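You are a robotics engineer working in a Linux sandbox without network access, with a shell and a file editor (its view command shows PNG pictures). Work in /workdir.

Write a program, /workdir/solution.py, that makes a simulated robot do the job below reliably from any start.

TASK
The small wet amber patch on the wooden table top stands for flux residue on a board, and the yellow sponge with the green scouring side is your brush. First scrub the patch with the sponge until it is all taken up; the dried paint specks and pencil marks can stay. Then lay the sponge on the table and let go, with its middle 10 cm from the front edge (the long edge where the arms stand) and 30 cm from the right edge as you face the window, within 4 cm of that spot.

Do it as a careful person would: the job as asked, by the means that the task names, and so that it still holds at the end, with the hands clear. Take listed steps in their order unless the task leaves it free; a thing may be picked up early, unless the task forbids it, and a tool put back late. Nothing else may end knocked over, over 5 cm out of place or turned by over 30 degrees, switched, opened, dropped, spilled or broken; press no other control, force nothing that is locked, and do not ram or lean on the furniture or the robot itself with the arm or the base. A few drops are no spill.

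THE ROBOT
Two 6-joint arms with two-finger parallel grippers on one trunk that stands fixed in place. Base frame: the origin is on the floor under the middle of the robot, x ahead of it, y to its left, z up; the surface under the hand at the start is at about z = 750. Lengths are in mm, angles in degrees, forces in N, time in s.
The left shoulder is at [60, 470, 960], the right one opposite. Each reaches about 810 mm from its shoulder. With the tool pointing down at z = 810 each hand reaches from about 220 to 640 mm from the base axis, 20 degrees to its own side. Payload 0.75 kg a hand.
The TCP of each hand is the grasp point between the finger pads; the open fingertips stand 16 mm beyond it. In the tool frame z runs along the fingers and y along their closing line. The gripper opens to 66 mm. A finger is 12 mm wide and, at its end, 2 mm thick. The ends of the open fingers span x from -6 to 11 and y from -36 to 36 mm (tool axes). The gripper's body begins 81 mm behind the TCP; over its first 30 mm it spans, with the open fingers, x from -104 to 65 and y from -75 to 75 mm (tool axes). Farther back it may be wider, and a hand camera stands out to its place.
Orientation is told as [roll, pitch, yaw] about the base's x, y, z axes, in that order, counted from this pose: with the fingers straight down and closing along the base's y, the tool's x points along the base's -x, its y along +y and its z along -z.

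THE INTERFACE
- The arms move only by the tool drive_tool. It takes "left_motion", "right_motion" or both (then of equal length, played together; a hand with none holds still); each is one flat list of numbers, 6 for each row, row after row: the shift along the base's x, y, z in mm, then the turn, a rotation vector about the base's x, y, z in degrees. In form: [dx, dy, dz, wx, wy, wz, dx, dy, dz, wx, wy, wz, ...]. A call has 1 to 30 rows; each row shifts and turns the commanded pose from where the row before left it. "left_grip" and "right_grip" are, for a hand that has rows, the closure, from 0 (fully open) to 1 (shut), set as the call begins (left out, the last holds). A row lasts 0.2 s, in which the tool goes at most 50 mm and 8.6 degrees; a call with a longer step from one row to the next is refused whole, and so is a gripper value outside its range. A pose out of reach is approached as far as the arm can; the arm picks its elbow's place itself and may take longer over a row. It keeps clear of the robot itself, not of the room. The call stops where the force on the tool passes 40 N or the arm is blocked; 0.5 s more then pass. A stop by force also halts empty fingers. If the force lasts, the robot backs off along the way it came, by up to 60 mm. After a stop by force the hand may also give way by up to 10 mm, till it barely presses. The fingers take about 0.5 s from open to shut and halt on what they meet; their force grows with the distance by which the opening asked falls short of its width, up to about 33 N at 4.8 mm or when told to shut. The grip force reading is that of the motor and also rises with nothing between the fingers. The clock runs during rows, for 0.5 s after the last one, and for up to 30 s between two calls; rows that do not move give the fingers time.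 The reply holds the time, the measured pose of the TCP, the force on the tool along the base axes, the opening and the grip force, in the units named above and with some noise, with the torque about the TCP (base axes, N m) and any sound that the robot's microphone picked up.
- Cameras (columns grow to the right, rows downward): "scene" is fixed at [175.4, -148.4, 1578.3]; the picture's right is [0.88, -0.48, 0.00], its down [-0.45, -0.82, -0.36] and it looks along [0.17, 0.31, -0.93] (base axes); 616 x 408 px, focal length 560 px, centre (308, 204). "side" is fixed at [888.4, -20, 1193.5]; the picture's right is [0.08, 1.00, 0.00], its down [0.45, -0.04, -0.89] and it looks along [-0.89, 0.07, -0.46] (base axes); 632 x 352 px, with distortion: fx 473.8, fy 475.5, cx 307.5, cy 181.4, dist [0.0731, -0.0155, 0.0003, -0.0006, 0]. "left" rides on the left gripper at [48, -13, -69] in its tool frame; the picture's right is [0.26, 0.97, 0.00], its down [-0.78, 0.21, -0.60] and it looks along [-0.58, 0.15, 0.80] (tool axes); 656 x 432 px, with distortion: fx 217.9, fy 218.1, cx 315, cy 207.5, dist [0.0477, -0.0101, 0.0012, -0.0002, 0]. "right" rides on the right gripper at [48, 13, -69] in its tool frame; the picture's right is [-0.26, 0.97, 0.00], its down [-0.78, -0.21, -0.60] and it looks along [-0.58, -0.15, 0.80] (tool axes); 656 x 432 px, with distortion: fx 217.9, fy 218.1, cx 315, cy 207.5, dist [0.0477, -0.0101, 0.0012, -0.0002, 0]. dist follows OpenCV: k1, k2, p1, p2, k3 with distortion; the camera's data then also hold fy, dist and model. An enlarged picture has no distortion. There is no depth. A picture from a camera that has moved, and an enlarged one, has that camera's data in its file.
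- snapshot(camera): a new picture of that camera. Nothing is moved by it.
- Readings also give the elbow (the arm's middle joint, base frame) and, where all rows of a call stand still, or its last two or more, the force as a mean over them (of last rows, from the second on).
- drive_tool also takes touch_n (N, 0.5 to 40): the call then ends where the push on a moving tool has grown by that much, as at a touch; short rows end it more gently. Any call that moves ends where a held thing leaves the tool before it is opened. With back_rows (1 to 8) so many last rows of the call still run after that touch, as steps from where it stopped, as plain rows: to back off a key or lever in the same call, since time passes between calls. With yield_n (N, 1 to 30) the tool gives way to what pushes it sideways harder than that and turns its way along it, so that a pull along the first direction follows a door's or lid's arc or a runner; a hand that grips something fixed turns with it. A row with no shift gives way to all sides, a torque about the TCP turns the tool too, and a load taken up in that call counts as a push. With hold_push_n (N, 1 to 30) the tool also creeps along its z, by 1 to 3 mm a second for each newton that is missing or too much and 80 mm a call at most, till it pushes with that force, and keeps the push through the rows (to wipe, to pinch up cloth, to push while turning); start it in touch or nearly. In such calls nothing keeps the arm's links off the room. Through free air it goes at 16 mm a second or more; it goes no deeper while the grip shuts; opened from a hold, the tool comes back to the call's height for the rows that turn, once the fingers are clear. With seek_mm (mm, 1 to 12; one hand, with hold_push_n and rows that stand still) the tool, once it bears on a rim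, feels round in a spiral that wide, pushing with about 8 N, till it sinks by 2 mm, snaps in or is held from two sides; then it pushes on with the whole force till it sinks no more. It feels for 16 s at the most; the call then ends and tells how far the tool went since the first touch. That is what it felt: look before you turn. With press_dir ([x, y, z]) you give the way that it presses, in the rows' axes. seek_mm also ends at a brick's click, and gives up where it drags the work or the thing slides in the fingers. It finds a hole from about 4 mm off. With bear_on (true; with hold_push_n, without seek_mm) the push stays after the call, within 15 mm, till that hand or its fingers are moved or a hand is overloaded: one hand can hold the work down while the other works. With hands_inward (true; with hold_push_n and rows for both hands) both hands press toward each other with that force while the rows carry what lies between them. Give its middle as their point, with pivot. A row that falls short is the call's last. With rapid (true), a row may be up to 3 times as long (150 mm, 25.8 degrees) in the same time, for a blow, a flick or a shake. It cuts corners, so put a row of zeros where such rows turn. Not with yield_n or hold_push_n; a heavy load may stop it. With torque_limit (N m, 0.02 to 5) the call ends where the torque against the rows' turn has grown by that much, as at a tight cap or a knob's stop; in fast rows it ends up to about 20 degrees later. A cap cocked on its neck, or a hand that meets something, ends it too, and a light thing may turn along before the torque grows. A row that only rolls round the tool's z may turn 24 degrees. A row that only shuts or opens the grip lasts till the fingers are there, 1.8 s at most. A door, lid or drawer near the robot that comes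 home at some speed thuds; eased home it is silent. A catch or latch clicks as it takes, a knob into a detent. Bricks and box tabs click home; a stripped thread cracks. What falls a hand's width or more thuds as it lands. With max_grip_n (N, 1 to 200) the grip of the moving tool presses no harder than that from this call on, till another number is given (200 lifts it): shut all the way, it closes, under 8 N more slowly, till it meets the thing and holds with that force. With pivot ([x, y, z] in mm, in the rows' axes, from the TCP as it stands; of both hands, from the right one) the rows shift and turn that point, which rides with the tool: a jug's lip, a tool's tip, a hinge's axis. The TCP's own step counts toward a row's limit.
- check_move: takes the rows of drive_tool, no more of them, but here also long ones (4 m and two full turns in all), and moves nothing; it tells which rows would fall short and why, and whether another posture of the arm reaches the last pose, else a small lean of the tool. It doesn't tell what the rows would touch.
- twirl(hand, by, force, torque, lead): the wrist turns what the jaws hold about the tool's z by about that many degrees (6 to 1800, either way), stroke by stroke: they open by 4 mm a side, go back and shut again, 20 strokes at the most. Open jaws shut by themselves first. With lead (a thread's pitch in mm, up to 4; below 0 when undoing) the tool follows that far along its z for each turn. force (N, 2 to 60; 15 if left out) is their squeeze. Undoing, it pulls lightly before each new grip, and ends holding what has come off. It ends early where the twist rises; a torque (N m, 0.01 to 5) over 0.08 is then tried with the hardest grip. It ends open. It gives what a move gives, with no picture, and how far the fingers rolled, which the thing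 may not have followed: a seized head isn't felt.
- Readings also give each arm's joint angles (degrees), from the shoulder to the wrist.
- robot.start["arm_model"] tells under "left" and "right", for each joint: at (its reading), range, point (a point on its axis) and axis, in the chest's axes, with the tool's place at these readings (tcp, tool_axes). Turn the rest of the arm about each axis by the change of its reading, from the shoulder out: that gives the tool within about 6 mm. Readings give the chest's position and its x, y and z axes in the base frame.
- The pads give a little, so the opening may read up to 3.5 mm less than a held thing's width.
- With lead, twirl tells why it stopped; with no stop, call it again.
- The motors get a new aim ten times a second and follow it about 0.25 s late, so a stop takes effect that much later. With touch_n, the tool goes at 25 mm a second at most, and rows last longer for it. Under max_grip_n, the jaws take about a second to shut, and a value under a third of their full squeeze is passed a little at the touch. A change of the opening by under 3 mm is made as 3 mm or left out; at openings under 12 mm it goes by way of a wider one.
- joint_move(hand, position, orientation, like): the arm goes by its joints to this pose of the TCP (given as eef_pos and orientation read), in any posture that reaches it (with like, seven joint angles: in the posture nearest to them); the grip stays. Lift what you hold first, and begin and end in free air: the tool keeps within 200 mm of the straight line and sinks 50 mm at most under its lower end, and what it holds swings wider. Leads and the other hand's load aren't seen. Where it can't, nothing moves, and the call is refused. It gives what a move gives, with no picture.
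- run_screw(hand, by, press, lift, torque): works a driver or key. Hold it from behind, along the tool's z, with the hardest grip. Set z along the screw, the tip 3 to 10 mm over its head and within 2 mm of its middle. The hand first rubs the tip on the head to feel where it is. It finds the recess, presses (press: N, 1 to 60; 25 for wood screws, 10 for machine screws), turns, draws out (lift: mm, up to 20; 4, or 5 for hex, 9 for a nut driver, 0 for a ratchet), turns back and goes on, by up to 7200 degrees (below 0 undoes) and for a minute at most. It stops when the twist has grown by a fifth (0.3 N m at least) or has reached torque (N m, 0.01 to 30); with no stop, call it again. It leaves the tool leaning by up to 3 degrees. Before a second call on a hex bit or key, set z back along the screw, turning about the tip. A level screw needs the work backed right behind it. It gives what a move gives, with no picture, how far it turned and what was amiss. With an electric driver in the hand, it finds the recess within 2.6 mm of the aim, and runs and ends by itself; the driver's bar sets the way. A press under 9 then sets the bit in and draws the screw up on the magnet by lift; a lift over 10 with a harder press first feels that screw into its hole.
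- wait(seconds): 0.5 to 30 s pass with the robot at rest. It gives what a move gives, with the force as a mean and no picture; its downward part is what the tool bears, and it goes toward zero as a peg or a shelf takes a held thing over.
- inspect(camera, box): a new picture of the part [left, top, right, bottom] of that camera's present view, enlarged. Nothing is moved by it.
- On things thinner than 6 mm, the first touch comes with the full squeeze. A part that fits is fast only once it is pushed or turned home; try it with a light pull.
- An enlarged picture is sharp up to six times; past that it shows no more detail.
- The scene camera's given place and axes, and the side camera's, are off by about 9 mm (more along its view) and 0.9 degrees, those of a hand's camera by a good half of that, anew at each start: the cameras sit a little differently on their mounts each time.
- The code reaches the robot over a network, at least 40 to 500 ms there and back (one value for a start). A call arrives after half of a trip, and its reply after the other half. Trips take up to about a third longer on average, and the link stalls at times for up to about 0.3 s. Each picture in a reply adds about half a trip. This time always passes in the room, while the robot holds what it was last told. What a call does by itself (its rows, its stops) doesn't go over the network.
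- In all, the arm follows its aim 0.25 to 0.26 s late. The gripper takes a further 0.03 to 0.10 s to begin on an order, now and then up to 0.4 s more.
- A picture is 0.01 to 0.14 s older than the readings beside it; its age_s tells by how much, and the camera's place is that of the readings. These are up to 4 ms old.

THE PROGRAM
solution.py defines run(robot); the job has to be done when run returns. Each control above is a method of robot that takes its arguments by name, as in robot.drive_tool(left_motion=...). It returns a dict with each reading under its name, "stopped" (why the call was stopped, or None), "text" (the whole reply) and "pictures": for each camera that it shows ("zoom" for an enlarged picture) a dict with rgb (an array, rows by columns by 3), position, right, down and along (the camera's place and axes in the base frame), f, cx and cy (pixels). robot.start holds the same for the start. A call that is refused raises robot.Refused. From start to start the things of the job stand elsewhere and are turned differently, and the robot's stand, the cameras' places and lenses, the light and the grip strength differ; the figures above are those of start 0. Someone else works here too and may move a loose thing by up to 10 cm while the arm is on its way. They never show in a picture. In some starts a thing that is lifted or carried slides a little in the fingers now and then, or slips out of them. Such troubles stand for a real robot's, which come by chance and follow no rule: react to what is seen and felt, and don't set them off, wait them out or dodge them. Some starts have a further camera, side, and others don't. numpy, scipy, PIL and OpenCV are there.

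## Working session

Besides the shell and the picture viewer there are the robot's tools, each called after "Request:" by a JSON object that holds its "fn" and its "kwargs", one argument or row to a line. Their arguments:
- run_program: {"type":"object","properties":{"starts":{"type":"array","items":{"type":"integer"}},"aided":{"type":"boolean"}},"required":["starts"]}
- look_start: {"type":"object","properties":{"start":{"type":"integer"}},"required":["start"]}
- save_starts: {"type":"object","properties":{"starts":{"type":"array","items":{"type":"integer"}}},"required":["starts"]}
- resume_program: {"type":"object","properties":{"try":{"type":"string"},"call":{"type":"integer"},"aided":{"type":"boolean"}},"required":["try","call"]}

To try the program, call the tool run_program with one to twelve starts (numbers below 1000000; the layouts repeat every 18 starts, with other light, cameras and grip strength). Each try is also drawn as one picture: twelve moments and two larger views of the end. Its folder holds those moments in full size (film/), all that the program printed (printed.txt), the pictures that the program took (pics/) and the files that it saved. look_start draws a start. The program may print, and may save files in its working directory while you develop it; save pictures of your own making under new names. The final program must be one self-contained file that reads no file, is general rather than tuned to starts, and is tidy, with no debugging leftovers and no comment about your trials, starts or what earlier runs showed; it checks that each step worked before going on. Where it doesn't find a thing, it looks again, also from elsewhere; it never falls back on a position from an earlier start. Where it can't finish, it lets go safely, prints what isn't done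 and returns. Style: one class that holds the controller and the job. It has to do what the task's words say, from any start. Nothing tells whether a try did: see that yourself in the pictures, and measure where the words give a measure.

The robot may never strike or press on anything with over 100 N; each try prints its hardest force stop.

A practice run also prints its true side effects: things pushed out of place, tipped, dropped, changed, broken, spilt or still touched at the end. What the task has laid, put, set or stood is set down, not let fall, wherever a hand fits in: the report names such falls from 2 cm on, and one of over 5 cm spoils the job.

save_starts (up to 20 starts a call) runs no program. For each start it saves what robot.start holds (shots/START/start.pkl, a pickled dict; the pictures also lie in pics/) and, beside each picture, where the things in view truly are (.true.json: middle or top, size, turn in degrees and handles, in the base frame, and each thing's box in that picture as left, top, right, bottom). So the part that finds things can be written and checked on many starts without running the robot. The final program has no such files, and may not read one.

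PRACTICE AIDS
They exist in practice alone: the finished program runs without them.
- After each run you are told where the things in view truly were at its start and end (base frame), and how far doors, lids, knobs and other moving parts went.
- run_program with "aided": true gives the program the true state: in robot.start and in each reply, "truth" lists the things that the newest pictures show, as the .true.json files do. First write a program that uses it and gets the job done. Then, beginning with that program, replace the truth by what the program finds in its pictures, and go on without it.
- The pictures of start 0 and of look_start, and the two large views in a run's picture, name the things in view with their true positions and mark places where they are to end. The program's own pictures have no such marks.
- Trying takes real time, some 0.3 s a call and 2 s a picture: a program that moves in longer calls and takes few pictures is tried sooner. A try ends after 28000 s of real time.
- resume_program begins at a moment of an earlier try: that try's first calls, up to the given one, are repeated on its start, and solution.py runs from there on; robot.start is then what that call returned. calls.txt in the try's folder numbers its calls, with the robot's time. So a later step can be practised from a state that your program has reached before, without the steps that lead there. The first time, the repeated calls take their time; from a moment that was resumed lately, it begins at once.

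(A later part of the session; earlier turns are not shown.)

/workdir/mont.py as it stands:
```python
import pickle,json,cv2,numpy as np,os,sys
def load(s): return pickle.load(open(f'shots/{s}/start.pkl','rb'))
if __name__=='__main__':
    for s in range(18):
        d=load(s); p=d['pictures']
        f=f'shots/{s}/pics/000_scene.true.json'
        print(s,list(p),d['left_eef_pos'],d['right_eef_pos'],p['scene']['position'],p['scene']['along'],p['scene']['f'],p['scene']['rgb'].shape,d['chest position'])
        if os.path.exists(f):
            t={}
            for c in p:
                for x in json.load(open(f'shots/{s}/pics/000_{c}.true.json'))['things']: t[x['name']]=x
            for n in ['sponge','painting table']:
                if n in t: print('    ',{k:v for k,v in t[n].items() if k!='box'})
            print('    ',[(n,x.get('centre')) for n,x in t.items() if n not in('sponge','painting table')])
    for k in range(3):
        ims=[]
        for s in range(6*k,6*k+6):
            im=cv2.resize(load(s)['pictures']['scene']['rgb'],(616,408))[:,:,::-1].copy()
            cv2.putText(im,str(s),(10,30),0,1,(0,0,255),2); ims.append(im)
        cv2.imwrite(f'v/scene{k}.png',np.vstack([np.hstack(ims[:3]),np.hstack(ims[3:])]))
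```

View /workdir/v/scene0.png

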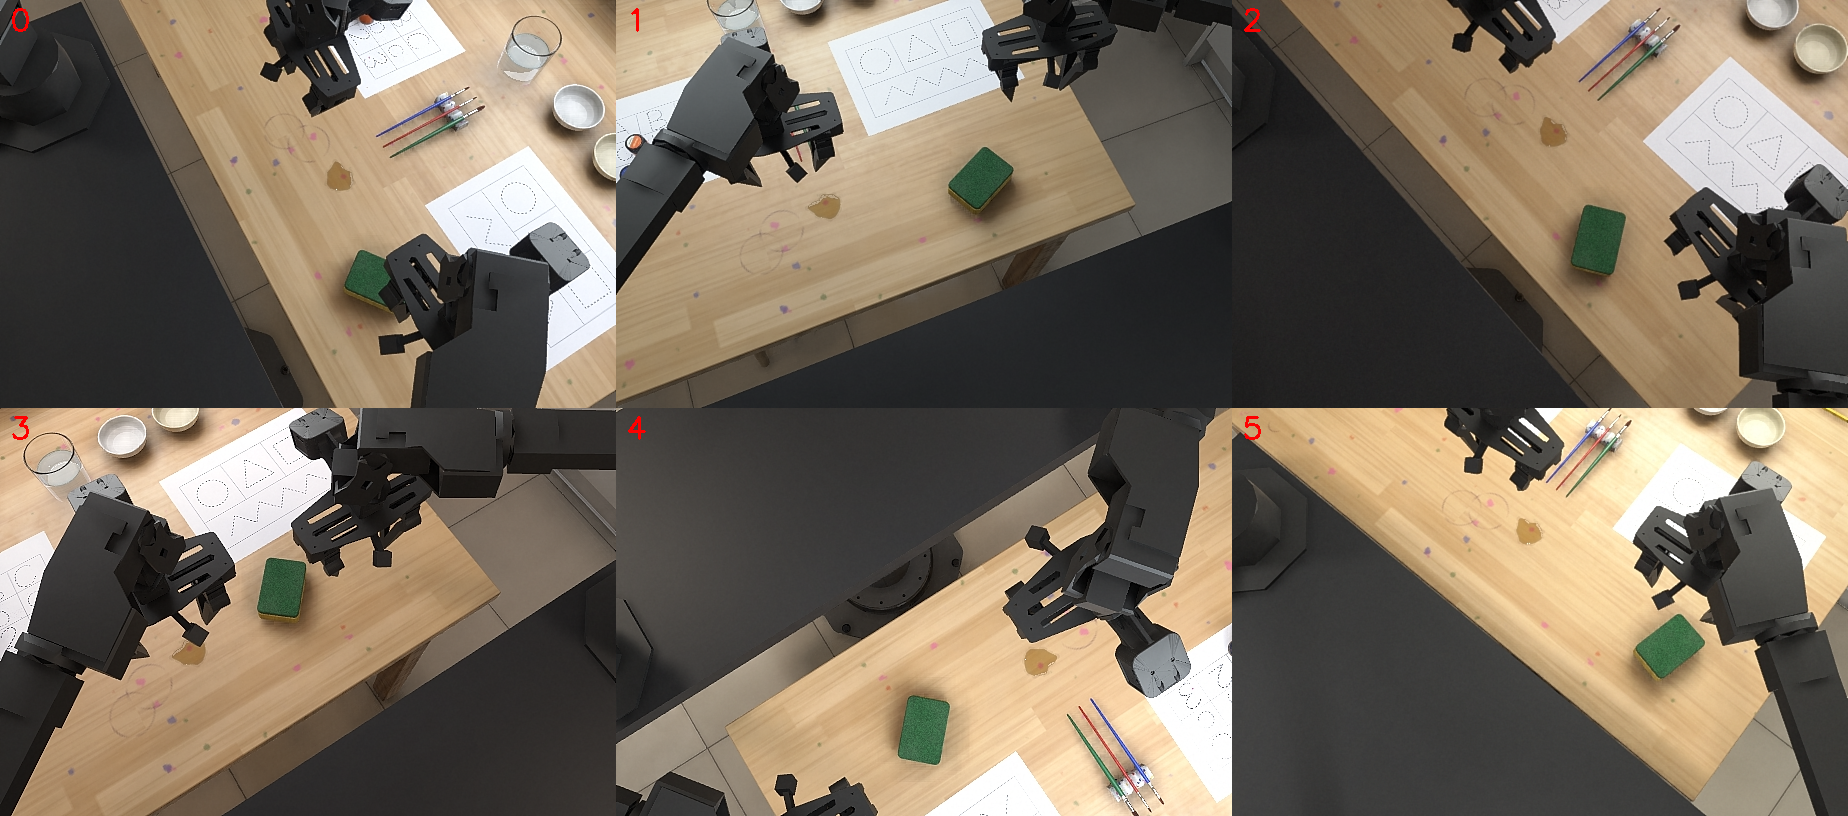

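View /workdir/v/scene1.png

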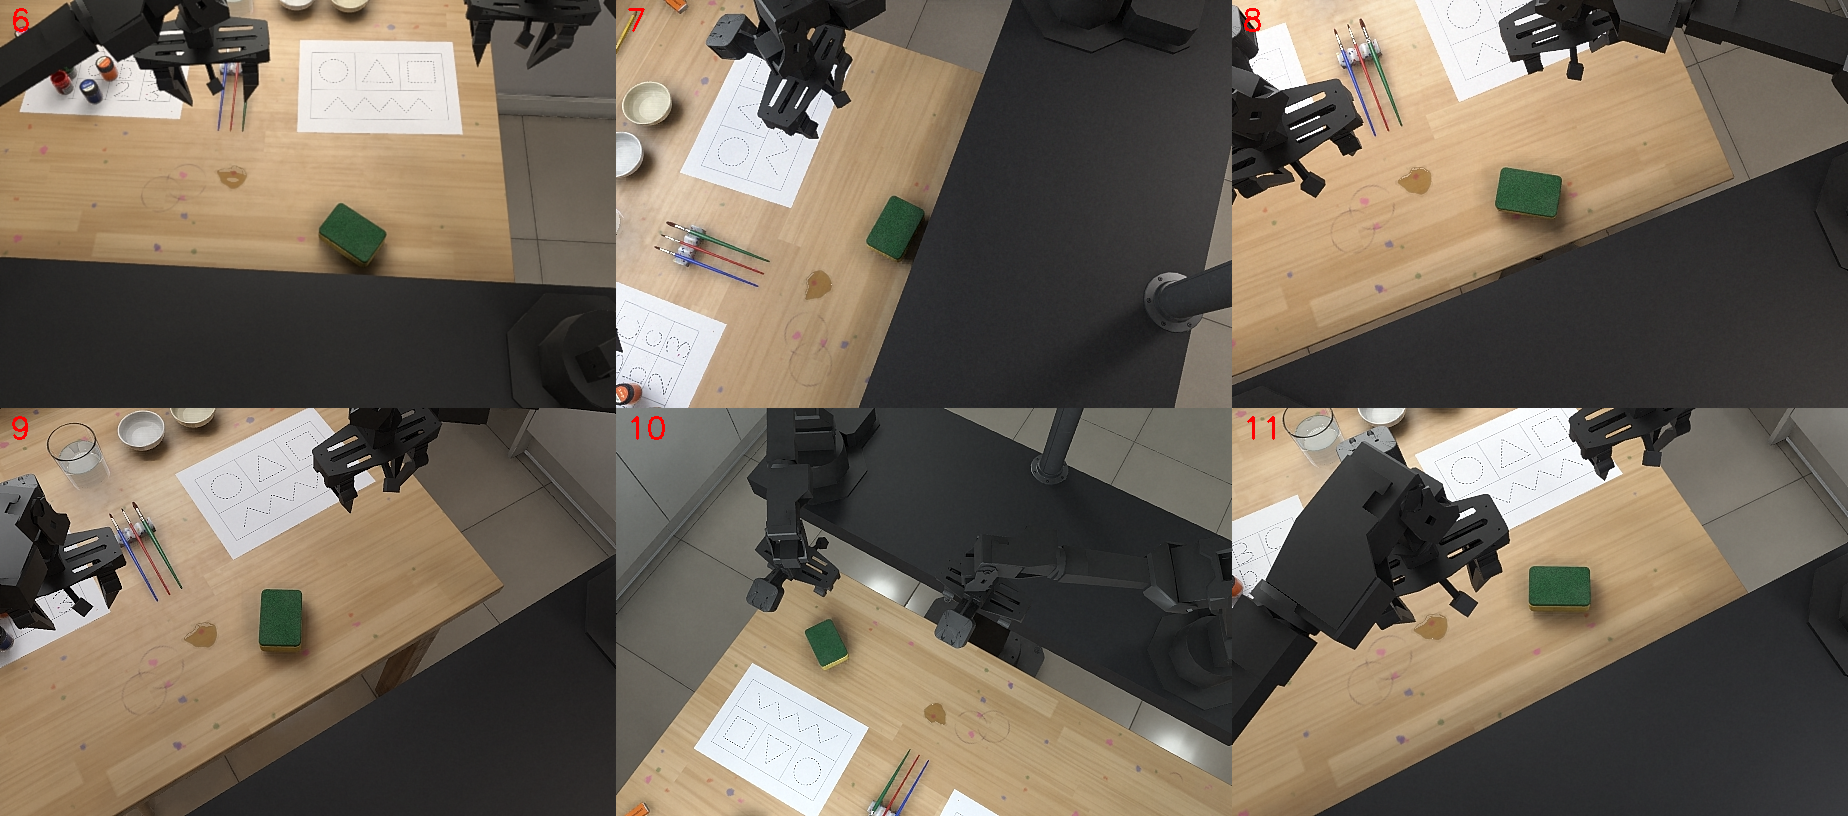

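View /workdir/v/scene2.png

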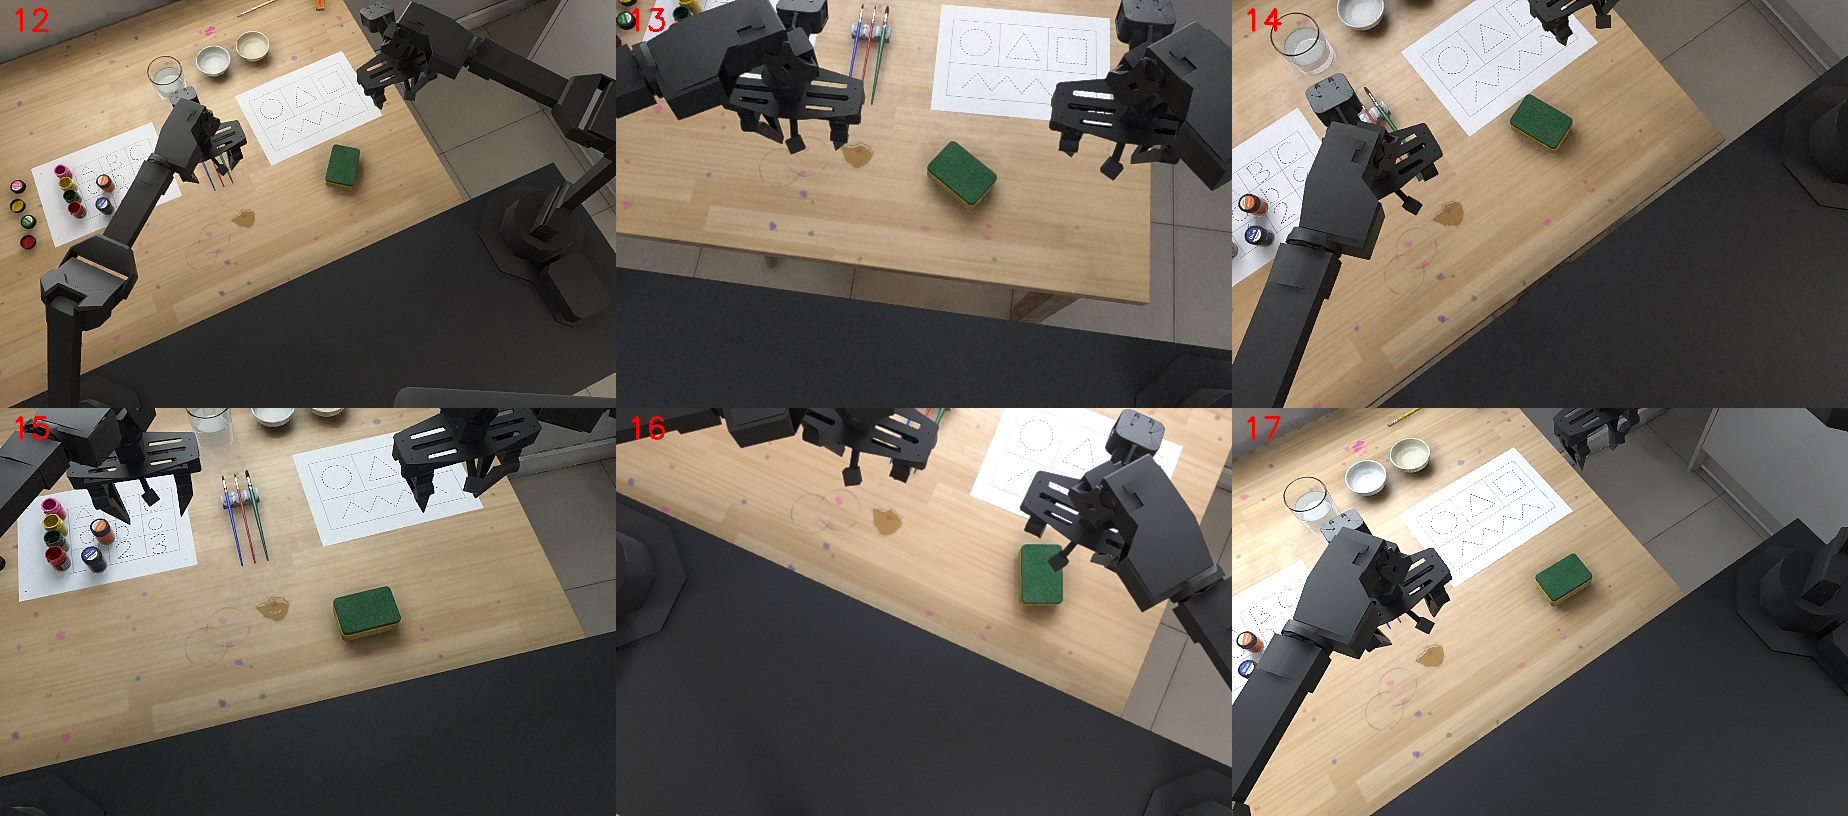

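```bash
cd /workdir; cat > geo.py <<'E'
import numpy as np,cv2
def rays(p,uv):
    uv=np.asarray(uv,float).reshape(-1,2)
    K=np.array([[p['f'],0,p['cx']],[0,p.get('fy',p['f']),p['cy']],[0,0,1]])
    d=np.asarray(p.get('dist',np.zeros(5)),float)
    n=cv2.undistortPoints(uv.reshape(-1,1,2),K,d).reshape(-1,2)
    R=np.array([p['right'],p['down'],p['along']],float)
    return np.c_[n,np.ones(len(n))]@R
def onz(p,uv,z):
    r=rays(p,uv); o=np.asarray(p['position'],float)
    return o+r*((z-o[2])/r[:,2])[:,None]
def proj(p,X):
    X=np.asarray(X,float).reshape(-1,3)
    R=np.array([p['right'],p['down'],p['along']],float)
    c=(X-np.asarray(p['position'],float))@R.T
    x=c[:,0]/c[:,2];y=c[:,1]/c[:,2]
    k1,k2,p1,p2,k3=p.get('dist',np.zeros(5))
    r2=x*x+y*y; g=1+k1*r2+k2*r2*r2+k3*r2**3
    xd=x*g+2*p1*x*y+p2*(r2+2*x*x); yd=y*g+p1*(r2+2*y*y)+2*p2*x*y
    uv=np.c_[p['f']*xd+p['cx'],p.get('fy',p['f'])*yd+p['cy']]
    uv[(c[:,2]<=1)|(r2>4)]=-1e4
    return uv
def ortho(p,z=750,x0=100,x1=700,y0=-520,y1=400,s=1.5):
    xs=np.arange(x1,x0,-s);ys=np.arange(y1,y0,-s)
    X,Y=np.meshgrid(xs,ys,indexing='ij')
    uv=proj(p,np.c_[X.ravel(),Y.ravel(),np.full(X.size,z)]).astype(np.float32).reshape(X.shape+(2,))
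    return cv2.remap(p['rgb'],uv[...,0],uv[...,1],cv2.INTER_LINEAR)
E
python3 - <<'E'
from geo import *
from mont import load
import json
d=load(0)
print(onz(d['pictures']['side'],[[86,250],[630,230],[30,350],[405,309]],750))
print(onz(d['pictures']['right'],[[187,55],[305,338],[527,120]],750))
print(onz(d['pictures']['scene'],[[340,177],[105,0],[335,405]],750))
print(onz(load(1)['pictures']['scene'],[[1134-616,205],[825-616,205]],750))
print(onz(load(4)['pictures']['scene'],[[726-616,725-408],[1040-616,661-408]],750))
print(onz(load(3)['pictures']['scene'],[[500,595-408]],750))
for c in ['side','right','left']:
    ims=[]
    for s in range(18):
        im=cv2.resize(load(s)['pictures'][c]['rgb'],(480,300))[:,:,::-1].copy()
        cv2.putText(im,str(s),(10,30),0,1,(0,0,255),2); ims.append(im)
    ims+= [ims[0]*0]*2
    cv2.imwrite(f'v/{c}.png',np.vstack([np.hstack(ims[4*i:4*i+4]) for i in range(5)]))
E
```

```text
[[ 234.39608868 -319.77997269  750.        ]
 [ 244.58146007  571.39352251  750.        ]
 [ 437.36222001 -316.20694475  750.        ]
 [ 408.3080735   148.82083622  750.        ]]
[[ 249.72728911 -290.84373078  750.        ]
 [1070.45443029 -370.17244492  750.        ]
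 [ 450.79637063  155.39051291  750.        ]]
[[ 397.45311477  146.97434802  750.        ]
 [ 196.90126406  664.35036026  750.        ]
 [ 217.73111433 -149.53819875  750.        ]]
[[ 231.60907495 -323.3667187   750.        ]
 [ 413.65310913  134.60166507  750.        ]]
[[ 248.06566998 -359.24484765  750.        ]
 [ 427.95171901  114.16591587  750.        ]]
[[ 226.6623614  -350.09562971  750.        ]]
```

View /workdir/v/side.png

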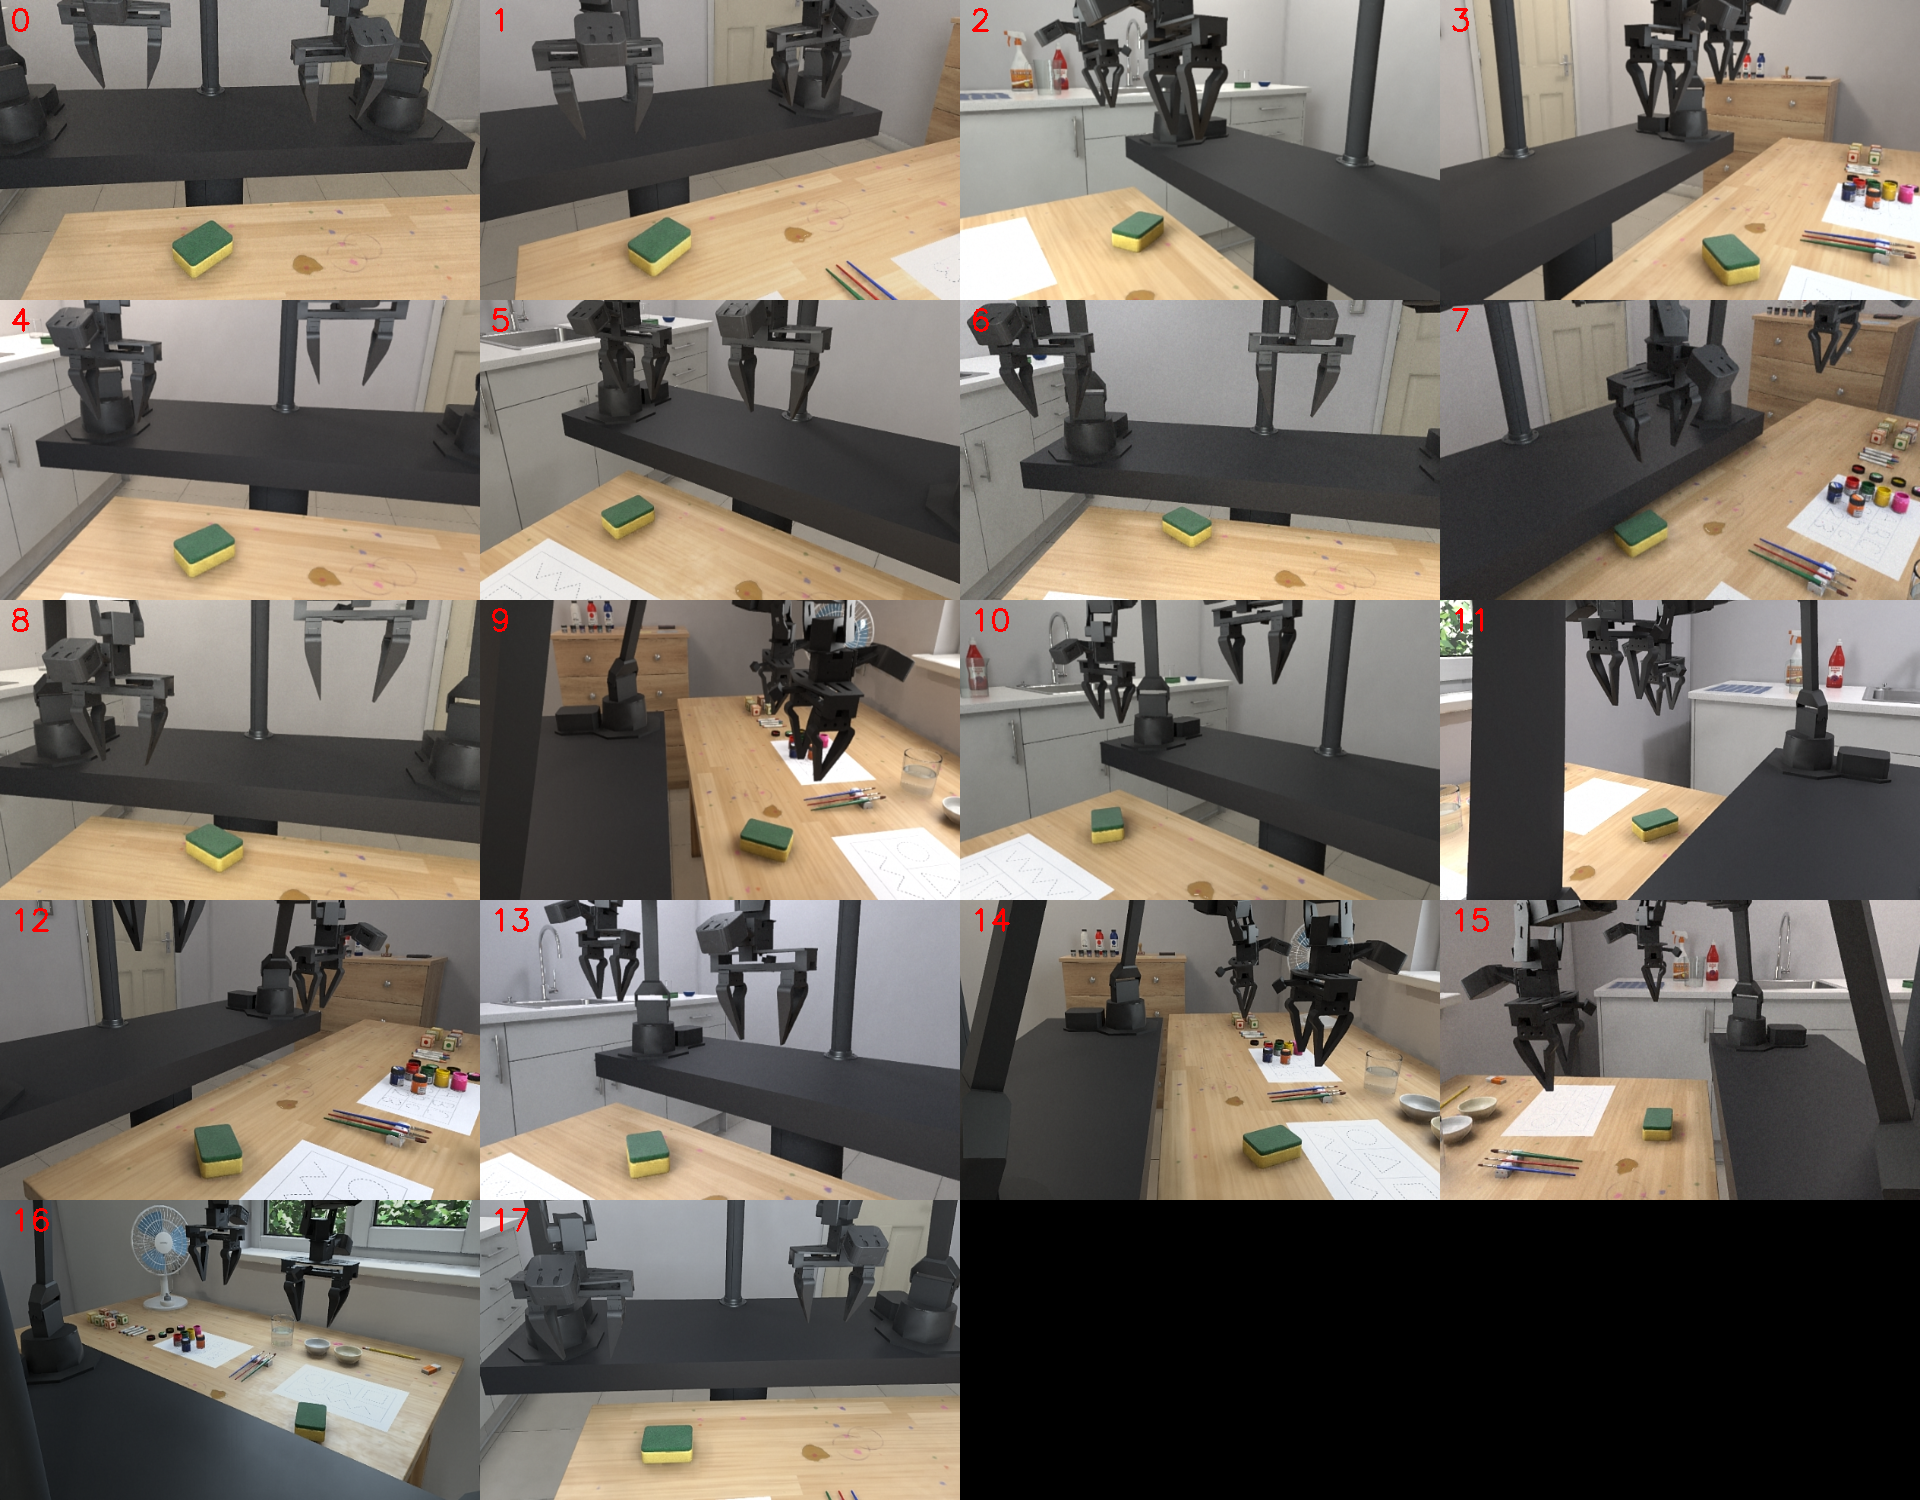

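View /workdir/v/right.png

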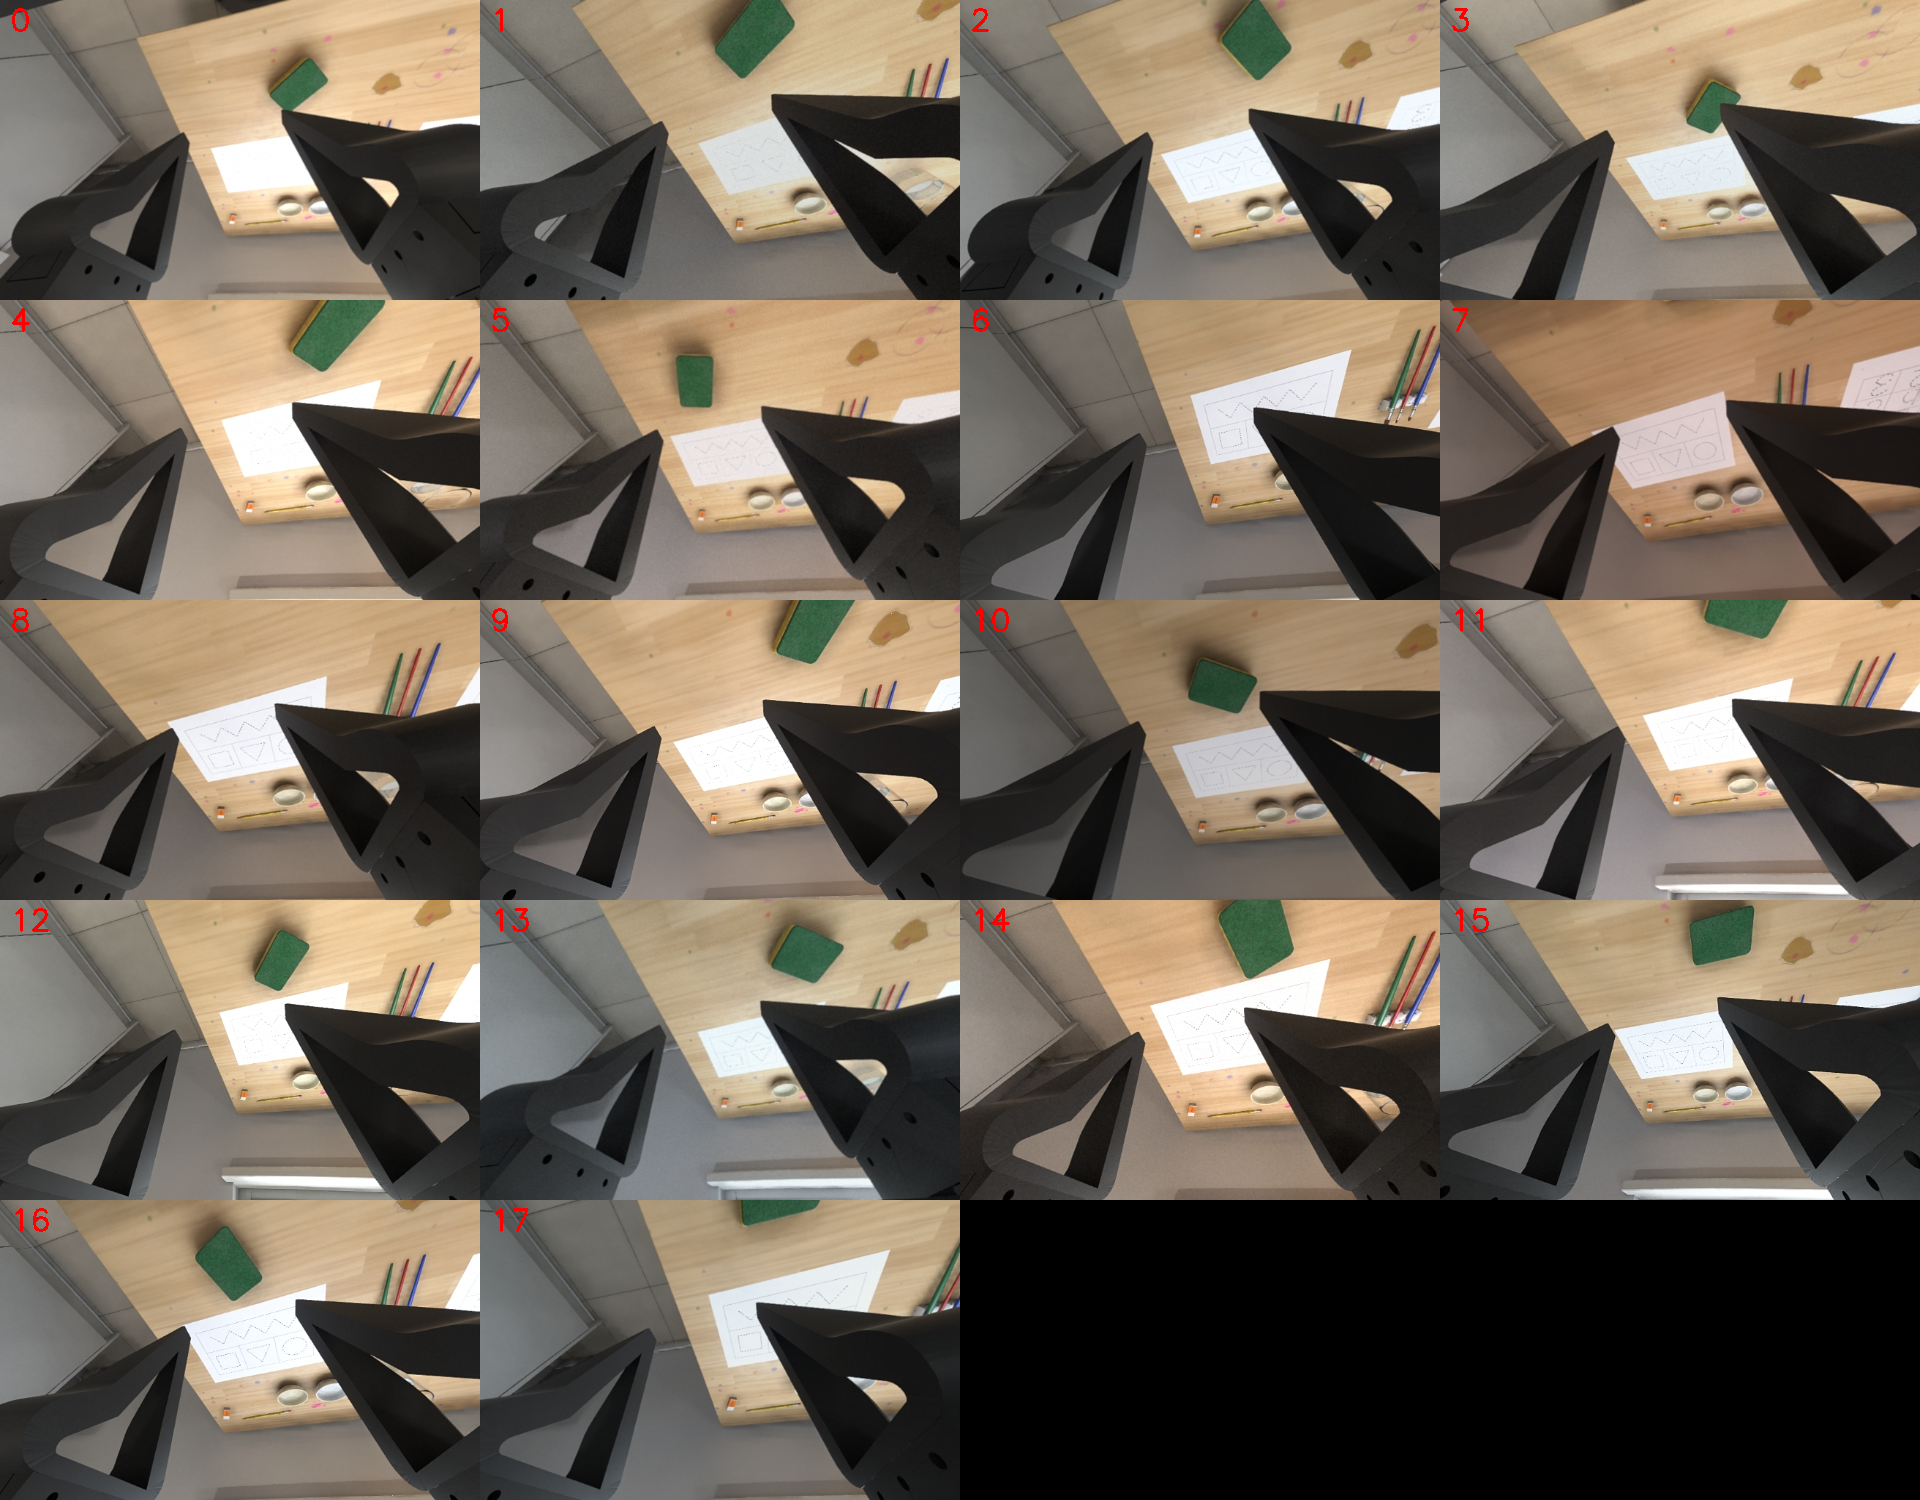

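```bash
cd /workdir; python3 - <<'E'
from geo import *
from mont import load
import json
# plate front-top edge: points picked in scene pictures (start, uv)
obs=[(0,'scene',[82,3]),(0,'scene',[290,400]),(1,'scene',[1232-616,205]),(1,'scene',[735-616,406]),(4,'scene',[618-616,718-408]),(4,'scene',[1090-616,457-408]),(7,'scene',[1006-616,2]),(7,'scene',[860-616,405]),(6,'scene',[2,258]),(6,'scene',[612,287]),(16,'scene',[2,495-408]),(16,'scene',[1230-616,765-408]),(0,'side',[2,186]),(0,'side',[622,166]),(13,'scene',[2,266]),(13,'scene',[612,349])]
A=[];b=[]
for s,c,uv in obs:
    p=load(s)['pictures'][c]; r=rays(p,[uv])[0]; o=p['position']
    n=np.array([-r[2],r[0]]); n/=np.linalg.norm(n)
    A.append(n); b.append(n@o[[0,2]])
A=np.array(A);b=np.array(b)
x=np.linalg.lstsq(A,b,rcond=None)[0]; print(x,(A@x-b).round(1))
p=load(0)['pictures']['side']
for uv in [[2,186],[622,166],[2,222],[617,197]]:
    r=rays(p,[uv])[0]; o=p['position']; print(o+r*(x[0]-o[0])/r[0])
E
python3 - <<'E'
import json,numpy as np,os
for s in range(18):
    t={}
    for c in ['scene','side','left','right']:
        f=f'/workdir/shots/{s}/pics/000_{c}.true.json'
        if os.path.exists(f):
            for x in json.load(open(f))['things']: t[x['name']]=x
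    if not t: continue
    w=t['shape worksheet']['centre']; off=np.array(w[:2])-[625,-100]
    c=np.array(t['sponge']['centre'][:2]); k=np.array(t['sponge']['corners'])[:,:2]
    e=[k[1]-k[0],k[2]-k[1]]; e=max(e,key=np.linalg.norm); yaw=(np.degrees(np.arctan2(e[1],e[0]))+90)%180-90
    goal=off+[340,-20]; patch=off+[410,145]
    L=np.array([60,470]);R=np.array([60,-470]); n=lambda v:int(np.linalg.norm(v))
    print(s,off,'sponge',c,'rel',c-off,'yaw',round(yaw),'L/R',n(c-L),n(c-R),'patch',n(patch-L),n(patch-R),'goal',goal,n(goal-L),n(goal-R))
E
```

```text
[172.76246251 833.53026533] [ 13.6   5.8   9.8  10.5   6.  -32.3  -4.5  -0.9   0.3  -7.2   1.4   5.8
   3.1   0.1 -10.6   0.3]
[ 172.76246251 -447.0335462   836.96579651]
[172.76246251 581.56907238 833.62527133]
[ 172.76246251 -464.84306449  771.453342  ]
[172.76246251 591.6101836  772.19053156]
0 [0. 0.] sponge [383. -31.] rel [383. -31.] yaw -52 L/R 596 545 patch 477 707 goal [340. -20.] 564 530
1 [0. 0.] sponge [365. -96.] rel [365. -96.] yaw -63 L/R 642 482 patch 477 707 goal [340. -20.] 564 530
2 [  0. -50.] sponge [349. -73.] rel [349. -23.] yaw 34 L/R 615 491 patch 512 664 goal [340. -70.] 608 488
3 [  0. -50.] sponge [426. -70.] rel [426. -20.] yaw -41 L/R 652 542 patch 512 664 goal [340. -70.] 608 488
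4 [  0. -50.] sponge [ 409. -106.] rel [409. -56.] yaw -43 L/R 673 504 patch 512 664 goal [340. -70.] 608 488
5 [-50.   0.] sponge [ 353. -151.] rel [ 403. -151.] yaw -13 L/R 686 433 patch 442 684 goal [290. -20.] 541 505
6 [ -50. -100.] sponge [ 265. -157.] rel [315. -57.] yaw 57 L/R 659 374 patch 520 596 goal [ 290. -120.] 633 418
7 [-100.    0.] sponge [230.  21.] rel [330.  21.] yaw 82 L/R 480 519 patch 410 663 goal [240. -20.] 522 484
8 [-50.   0.] sponge [284.  -4.] rel [334.  -4.] yaw 59 L/R 524 517 patch 442 684 goal [290. -20.] 541 505
10 [   0. -100.] sponge [ 410. -230.] rel [ 410. -130.] yaw 59 L/R 782 424 patch 550 622 goal [ 340. -120.] 653 448
11 [-50. -50.] sponge [ 330. -100.] rel [380. -50.] yaw 62 L/R 630 458 patch 480 639 goal [290. -70.] 586 461
12 [ -50. -100.] sponge [ 385. -200.] rel [ 435. -100.] yaw -37 L/R 744 422 patch 520 596 goal [ 290. -120.] 633 418
13 [   0. -100.] sponge [ 399. -119.] rel [399. -19.] yaw 56 L/R 679 487 patch 550 622 goal [ 340. -120.] 653 448
14 [-50. -50.] sponge [ 404. -118.] rel [454. -68.] yaw 21 L/R 681 492 patch 480 639 goal [290. -70.] 586 461
15 [-50. -50.] sponge [318. -38.] rel [368.  12.] yaw -89 L/R 569 503 patch 480 639 goal [290. -70.] 586 461
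16 [-100.    0.] sponge [ 336. -112.] rel [ 436. -112.] yaw 24 L/R 644 452 patch 410 663 goal [240. -20.] 522 484
17 [-50. -50.] sponge [ 351. -185.] rel [ 401. -135.] yaw 89 L/R 716 407 patch 480 639 goal [290. -70.] 586 461
```

```bash
cd /workdir; cat > solution.py <<'E'
import numpy as np
from scipy.spatial.transform import Rotation as Rot
def run(robot):
    r=robot.start
    print([k for k in r])
    def chk(h,pos,rpy):
        p=np.array(r[h+'_eef_pos']); R=Rot.from_euler('xyz',r[h+'_orientation'],degrees=True)
        T=Rot.from_euler('xyz',rpy,degrees=True)
        w=(T*R.inv()).as_rotvec(degrees=True)
        up=np.array([pos[0],pos[1],900.])
        rows=list(up-p)+list(w)+[0,0,pos[2]-900,0,0,0]
        try:
            o=robot.check_move(**{h+'_motion':[float(v) for v in rows]})
            print(h,pos,rpy,'->',{k:v for k,v in o.items() if k!='text'} if first[0] else '',o['text'].replace('\n',' | ')[:600]); first[0]=False
        except robot.Refused as e: print(h,pos,rpy,'refused',e)
    first=[True]
    for x in (260,240,230,220,210):
        for yaw in (0,45,82,-98,-45):
            chk('right',[x,21,764],[0,0,yaw])
    for yaw in (0,82,-98):
        chk('left',[230,21,764],[0,0,yaw])
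    for y in (0,30,45,60,80):
        chk('right',[380,y,764],[0,0,0])
    for yaw in (-170,-130,-90,90,130,170):
        chk('right',[380,-100,764],[0,0,yaw])
E
```

```text
(no output)
```

Request:
{"fn": "run_program", "kwargs": {
  "starts": [7],
  "aided": true
}}

```text
start 7: the program ran to its end; ended at 3 s after 39 calls; force stops 0; side effects: none; picture: runs/002_start7/film.png
truly, at the start (base frame, mm): sponge middle [230.0, 21.0, 766.0]; painting table top [550.0, 400.0, 750.0], turned -90.0 degrees; jar cap middle [469.0, 424.0, 783.0], turned -55.0 degrees; jar cap middle [522.0, 406.0, 783.0], turned 148.0 degrees; paint jar middle [469.0, 424.0, 768.0], turned -55.0 degrees; paint jar middle [522.0, 406.0, 768.0], turned 148.0 degrees; shape worksheet middle [525.0, -100.0, 750.0], its own corners [[415.0, 45.0, 750.0], [425.0, -252.0, 750.0], [635.0, -245.0, 750.0], [625.0, 52.0, 750.0]], 100% lying open; paint jar middle [487.0, 484.0, 768.0], turned -90.0 degrees; letter worksheet middle [537.0, 409.0, 750.0], its own corners [[432.0, 557.0, 750.0], [432.0, 260.0, 750.0], [642.0, 260.0, 750.0], [642.0, 557.0, 750.0]], 100% lying open; paint jar middle [520.0, 485.0, 768.0], turned -90.0 degrees; paint jar middle [553.0, 486.0, 768.0], turned -90.0 degrees; thick brush middle [501.0, 143.0, 761.0], turned 0.0 degrees; round brush middle [501.0, 187.0, 760.0], turned 0.0 degrees; fine brush middle [501.0, 165.0, 759.0], turned 0.0 degrees; paint jar middle [589.0, 487.0, 768.0], turned -90.0 degrees; brush rest middle [545.0, 165.0, 758.0], turned -90.0 degrees
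truly, at the end (base frame, mm): sponge middle [230.0, 21.0, 766.0]; painting table top [550.0, 400.0, 750.0], turned -90.0 degrees; jar cap middle [469.0, 424.0, 783.0], turned -55.0 degrees; jar cap middle [522.0, 406.0, 783.0], turned 148.0 degrees; paint jar middle [469.0, 424.0, 768.0], turned -55.0 degrees; paint jar middle [522.0, 406.0, 768.0], turned 148.0 degrees; shape worksheet middle [525.0, -100.0, 750.0], its own corners [[415.0, 45.0, 750.0], [425.0, -252.0, 750.0], [635.0, -245.0, 750.0], [625.0, 52.0, 750.0]], 100% lying open; paint jar middle [487.0, 484.0, 768.0], turned -90.0 degrees; letter worksheet middle [537.0, 409.0, 750.0], its own corners [[432.0, 557.0, 750.0], [432.0, 260.0, 750.0], [642.0, 260.0, 750.0], [642.0, 557.0, 750.0]], 100% lying open; paint jar middle [520.0, 485.0, 768.0], turned -90.0 degrees; paint jar middle [553.0, 486.0, 768.0], turned -90.0 degrees; thick brush middle [501.0, 143.0, 761.0], turned 0.0 degrees; round brush middle [501.0, 187.0, 760.0], turned 0.0 degrees; fine brush middle [501.0, 165.0, 759.0], turned 0.0 degrees; paint jar middle [589.0, 487.0, 768.0], turned -90.0 degrees; brush rest middle [545.0, 165.0, 758.0], turned -90.0 degrees
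uld meet the robot's body; short by 75.0 mm and 0.0 degrees; no clear posture reaches the last pose from here)
right [210, 21, 764] [0, 0, -45] ->  right hand would fall short: row 2 (row 2: the arm would meet the robot's body; short by 70.0 mm and 0.0 degrees; no clear posture reaches the last pose from here)
left [230, 21, 764] [0, 0, 0] ->  every row is in reach
left [230, 21, 764] [0, 0, 82] ->  left hand would fall short: row 2 (row 2: the arm would meet the robot's body; short by 44.0 mm and 0.0 degrees; no clear posture reaches the last pose from here; it does with the tool turned by [-9.0, 12.0, 0.0] degrees about the base axes)
left [230, 21, 764] [0, 0, -98] ->  left hand would fall short: row 2 (row 2: the arm would meet the robot's body; short by 44.0 mm and 0.0 degrees; no clear posture reaches the last pose from here; it does with the tool turned by [2.0, 15.0, 0.0] degrees about the base axes)
right [380, 0, 764] [0, 0, 0] ->  every row is in reach
right [380, 30, 764] [0, 0, 0] ->  every row is in reach
right [380, 45, 764] [0, 0, 0] ->  right hand would fall short: row 1, 2 (row 1: the arm is stretched; short by 31.0 mm and 0.0 degrees; another posture of the arm reaches the last pose)
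right [380, 60, 764] [0, 0, 0] ->  right hand would fall short: row 1, 2 (row 1: the arm is stretched; short by 53.0 mm and 0.0 degrees; no clear posture reaches the last pose from here; it does with the tool turned by [30.0, 0.0, 0.0] degrees about the base axes)
right [380, 80, 764] [0, 0, 0] ->  right hand would fall short: row 1, 2 (row 1: the arm is stretched; short by 79.0 mm and 0.0 degrees; no clear posture reaches the last pose from here; it does with the tool turned by [30.0, 0.0, 0.0] degrees about the base axes)
right [380, -100, 764] [0, 0, -170] ->  right hand would fall short: row 1, 2 (row 1: joint 6 at its end (1 is at the shoulder); short by 30.0 mm and 46.0 degrees; another posture of the arm reaches the last pose)
right [380, -100, 764] [0, 0, -130] ->  right hand would fall short: row 1, 2 (row 1: joint 6 at its end (1 is at the shoulder); short by 3.0 mm and 4.0 degrees; no clear posture reaches the last pose from here; it does with the tool turned by [10.0, 11.0, 0.0] degrees about the base axes)
right [380, -100, 764] [0, 0, -90] ->  every row is in reach
right [380, -100, 764] [0, 0, 90] ->  every row is in reach
right [380, -100, 764] [0, 0, 130] ->  every row is in reach
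right [380, -100, 764] [0, 0, 170] ->  every row is in reach
```

```bash
cd /workdir; ls runs/002_start7 runs/002_start7/*/ | head -30; cut -c1-330 runs/002_start7/printed.txt | sed 's/right hand would fall short: //; s/no clear posture reaches the last pose from here/NOPOST/' | head -28
```

```text
runs/002_start7:
calls.txt
film
film.png
pics
printed.txt
solution.py

runs/002_start7/film/:
00_0s.png
01_0s.png
02_0s.png
03_0s.png
04_0s.png
05_0s.png
06_3s.png
07_3s.png
08_3s.png
09_3s.png
10_3s.png
11_3s.png

runs/002_start7/pics/:
000_left.json
000_left.png
000_right.json
000_right.png
000_scene.json
000_scene.png
000_side.json
['stopped', 'text', 'clock', 'left_eef_pos', 'left_orientation', 'left_ft_force', 'left_moment', 'left_gripper_width', 'left_grip_force', 'left_joint angles', 'left_elbow', 'right_eef_pos', 'right_orientation', 'right_ft_force', 'right_moment', 'right_gripper_width', 'right_grip_force', 'right_joint angles', 'right_elbow', 'ches
right [260, 21, 764] [0, 0, 0] -> {'stopped': None, 'every row is in reach': '', 'truth': [{'name': 'sponge', 'centre': [230.0, 21.0, 766.0], 'corners': [[266.0, 62.0, 753.0], [206.0, 69.0, 767.0], [194.0, -20.0, 779.0], [254.0, -27.0, 767.0]], 'top_z': 782.0}, {'name': 'painting table', 'top': [550.0, 400.0, 750.0], 'size': [13
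right [260, 21, 764] [0, 0, 45] ->  every row is in reach
right [260, 21, 764] [0, 0, 82] ->  every row is in reach
right [260, 21, 764] [0, 0, -98] ->  every row is in reach
right [260, 21, 764] [0, 0, -45] ->  every row is in reach
right [240, 21, 764] [0, 0, 0] ->  every row is in reach
right [240, 21, 764] [0, 0, 45] ->  every row is in reach
right [240, 21, 764] [0, 0, 82] ->  every row is in reach
right [240, 21, 764] [0, 0, -98] ->  row 2 (row 2: the arm would meet the robot's body; short by 17.0 mm and 0.0 degrees; NOPOST; it does with the tool turned by [2.0, 15.0, 0.0] degrees about the base axes)
right [240, 21, 764] [0, 0, -45] ->  row 2 (row 2: the arm would meet the robot's body; short by 13.0 mm and 0.0 degrees; NOPOST; it does with the tool turned by [0.0, 15.0, 0.0] degrees about the base axes)
right [230, 21, 764] [0, 0, 0] ->  every row is in reach
right [230, 21, 764] [0, 0, 45] ->  row 2 (row 2: the arm would meet the robot's body; short by 27.0 mm and 0.0 degrees; NOPOST; it does with the tool turned by [-11.0, 11.0, 0.0] degrees about the base axes)
right [230, 21, 764] [0, 0, 82] ->  row 2 (row 2: the arm would meet the robot's body; short by 36.0 mm and 0.0 degrees; NOPOST; it does with the tool turned by [-9.0, 12.0, 0.0] degrees about the base axes)
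right [230, 21, 764] [0, 0, -98] ->  row 2 (row 2: the arm would meet the robot's body; short by 42.0 mm and 0.0 degrees; NOPOST; it does with the tool turned by [2.0, 15.0, 0.0] degrees about the base axes)
right [230, 21, 764] [0, 0, -45] ->  row 2 (row 2: the arm would meet the robot's body; short by 32.0 mm and 0.0 degrees; NOPOST; it does with the tool turned by [-11.0, 11.0, 0.0] degrees about the base axes)
right [220, 21, 764] [0, 0, 0] ->  every row is in reach
right [220, 21, 764] [0, 0, 45] ->  row 2 (row 2: the arm would meet the robot's body; short by 49.0 mm and 0.0 degrees; NOPOST; it does with the tool turned by [0.0, 30.0, 1.0] degrees about the base axes)
right [220, 21, 764] [0, 0, 82] ->  row 2 (row 2: the arm would meet the robot's body; short by 61.0 mm and 0.0 degrees; NOPOST; it does with the tool turned by [4.0, 30.0, 0.0] degrees about the base axes)
right [220, 21, 764] [0, 0, -98] ->  row 2 (row 2: the arm would meet the robot's body; short by 59.0 mm and 0.0 degrees; NOPOST; it does with the tool turned by [4.0, 30.0, 0.0] degrees about the base axes)
right [220, 21, 764] [0, 0, -45] ->  row 2 (row 2: the arm would meet the robot's body; short by 51.0 mm and 0.0 degrees; NOPOST; it does with the tool turned by [0.0, 30.0, 0.0] degrees about the base axes)
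right [210, 21, 764] [0, 0, 0] ->  every row is in reach
right [210, 21, 764] [0, 0, 45] ->  row 2 (row 2: the arm would meet the robot's body; short by 70.0 mm and 0.0 degrees; NOPOST)
right [210, 21, 764] [0, 0, 82] ->  row 2 (row 2: the arm would meet the robot's body; short by 76.0 mm and 0.0 degrees; NOPOST)
right [210, 21, 764] [0, 0, -98] ->  row 2 (row 2: the arm would meet the robot's body; short by 75.0 mm and 0.0 degrees; NOPOST)
right [210, 21, 764] [0, 0, -45] ->  row 2 (row 2: the arm would meet the robot's body; short by 70.0 mm and 0.0 degrees; NOPOST)
left [230, 21, 764] [0, 0, 0] ->  every row is in reach
left [230, 21, 764] [0, 0, 82] ->  left hand would fall short: row 2 (row 2: the arm would meet the robot's body; short by 44.0 mm and 0.0 degrees; NOPOST; it does with the tool turned by [-9.0, 12.0, 0.0] degrees about the base axes)
```

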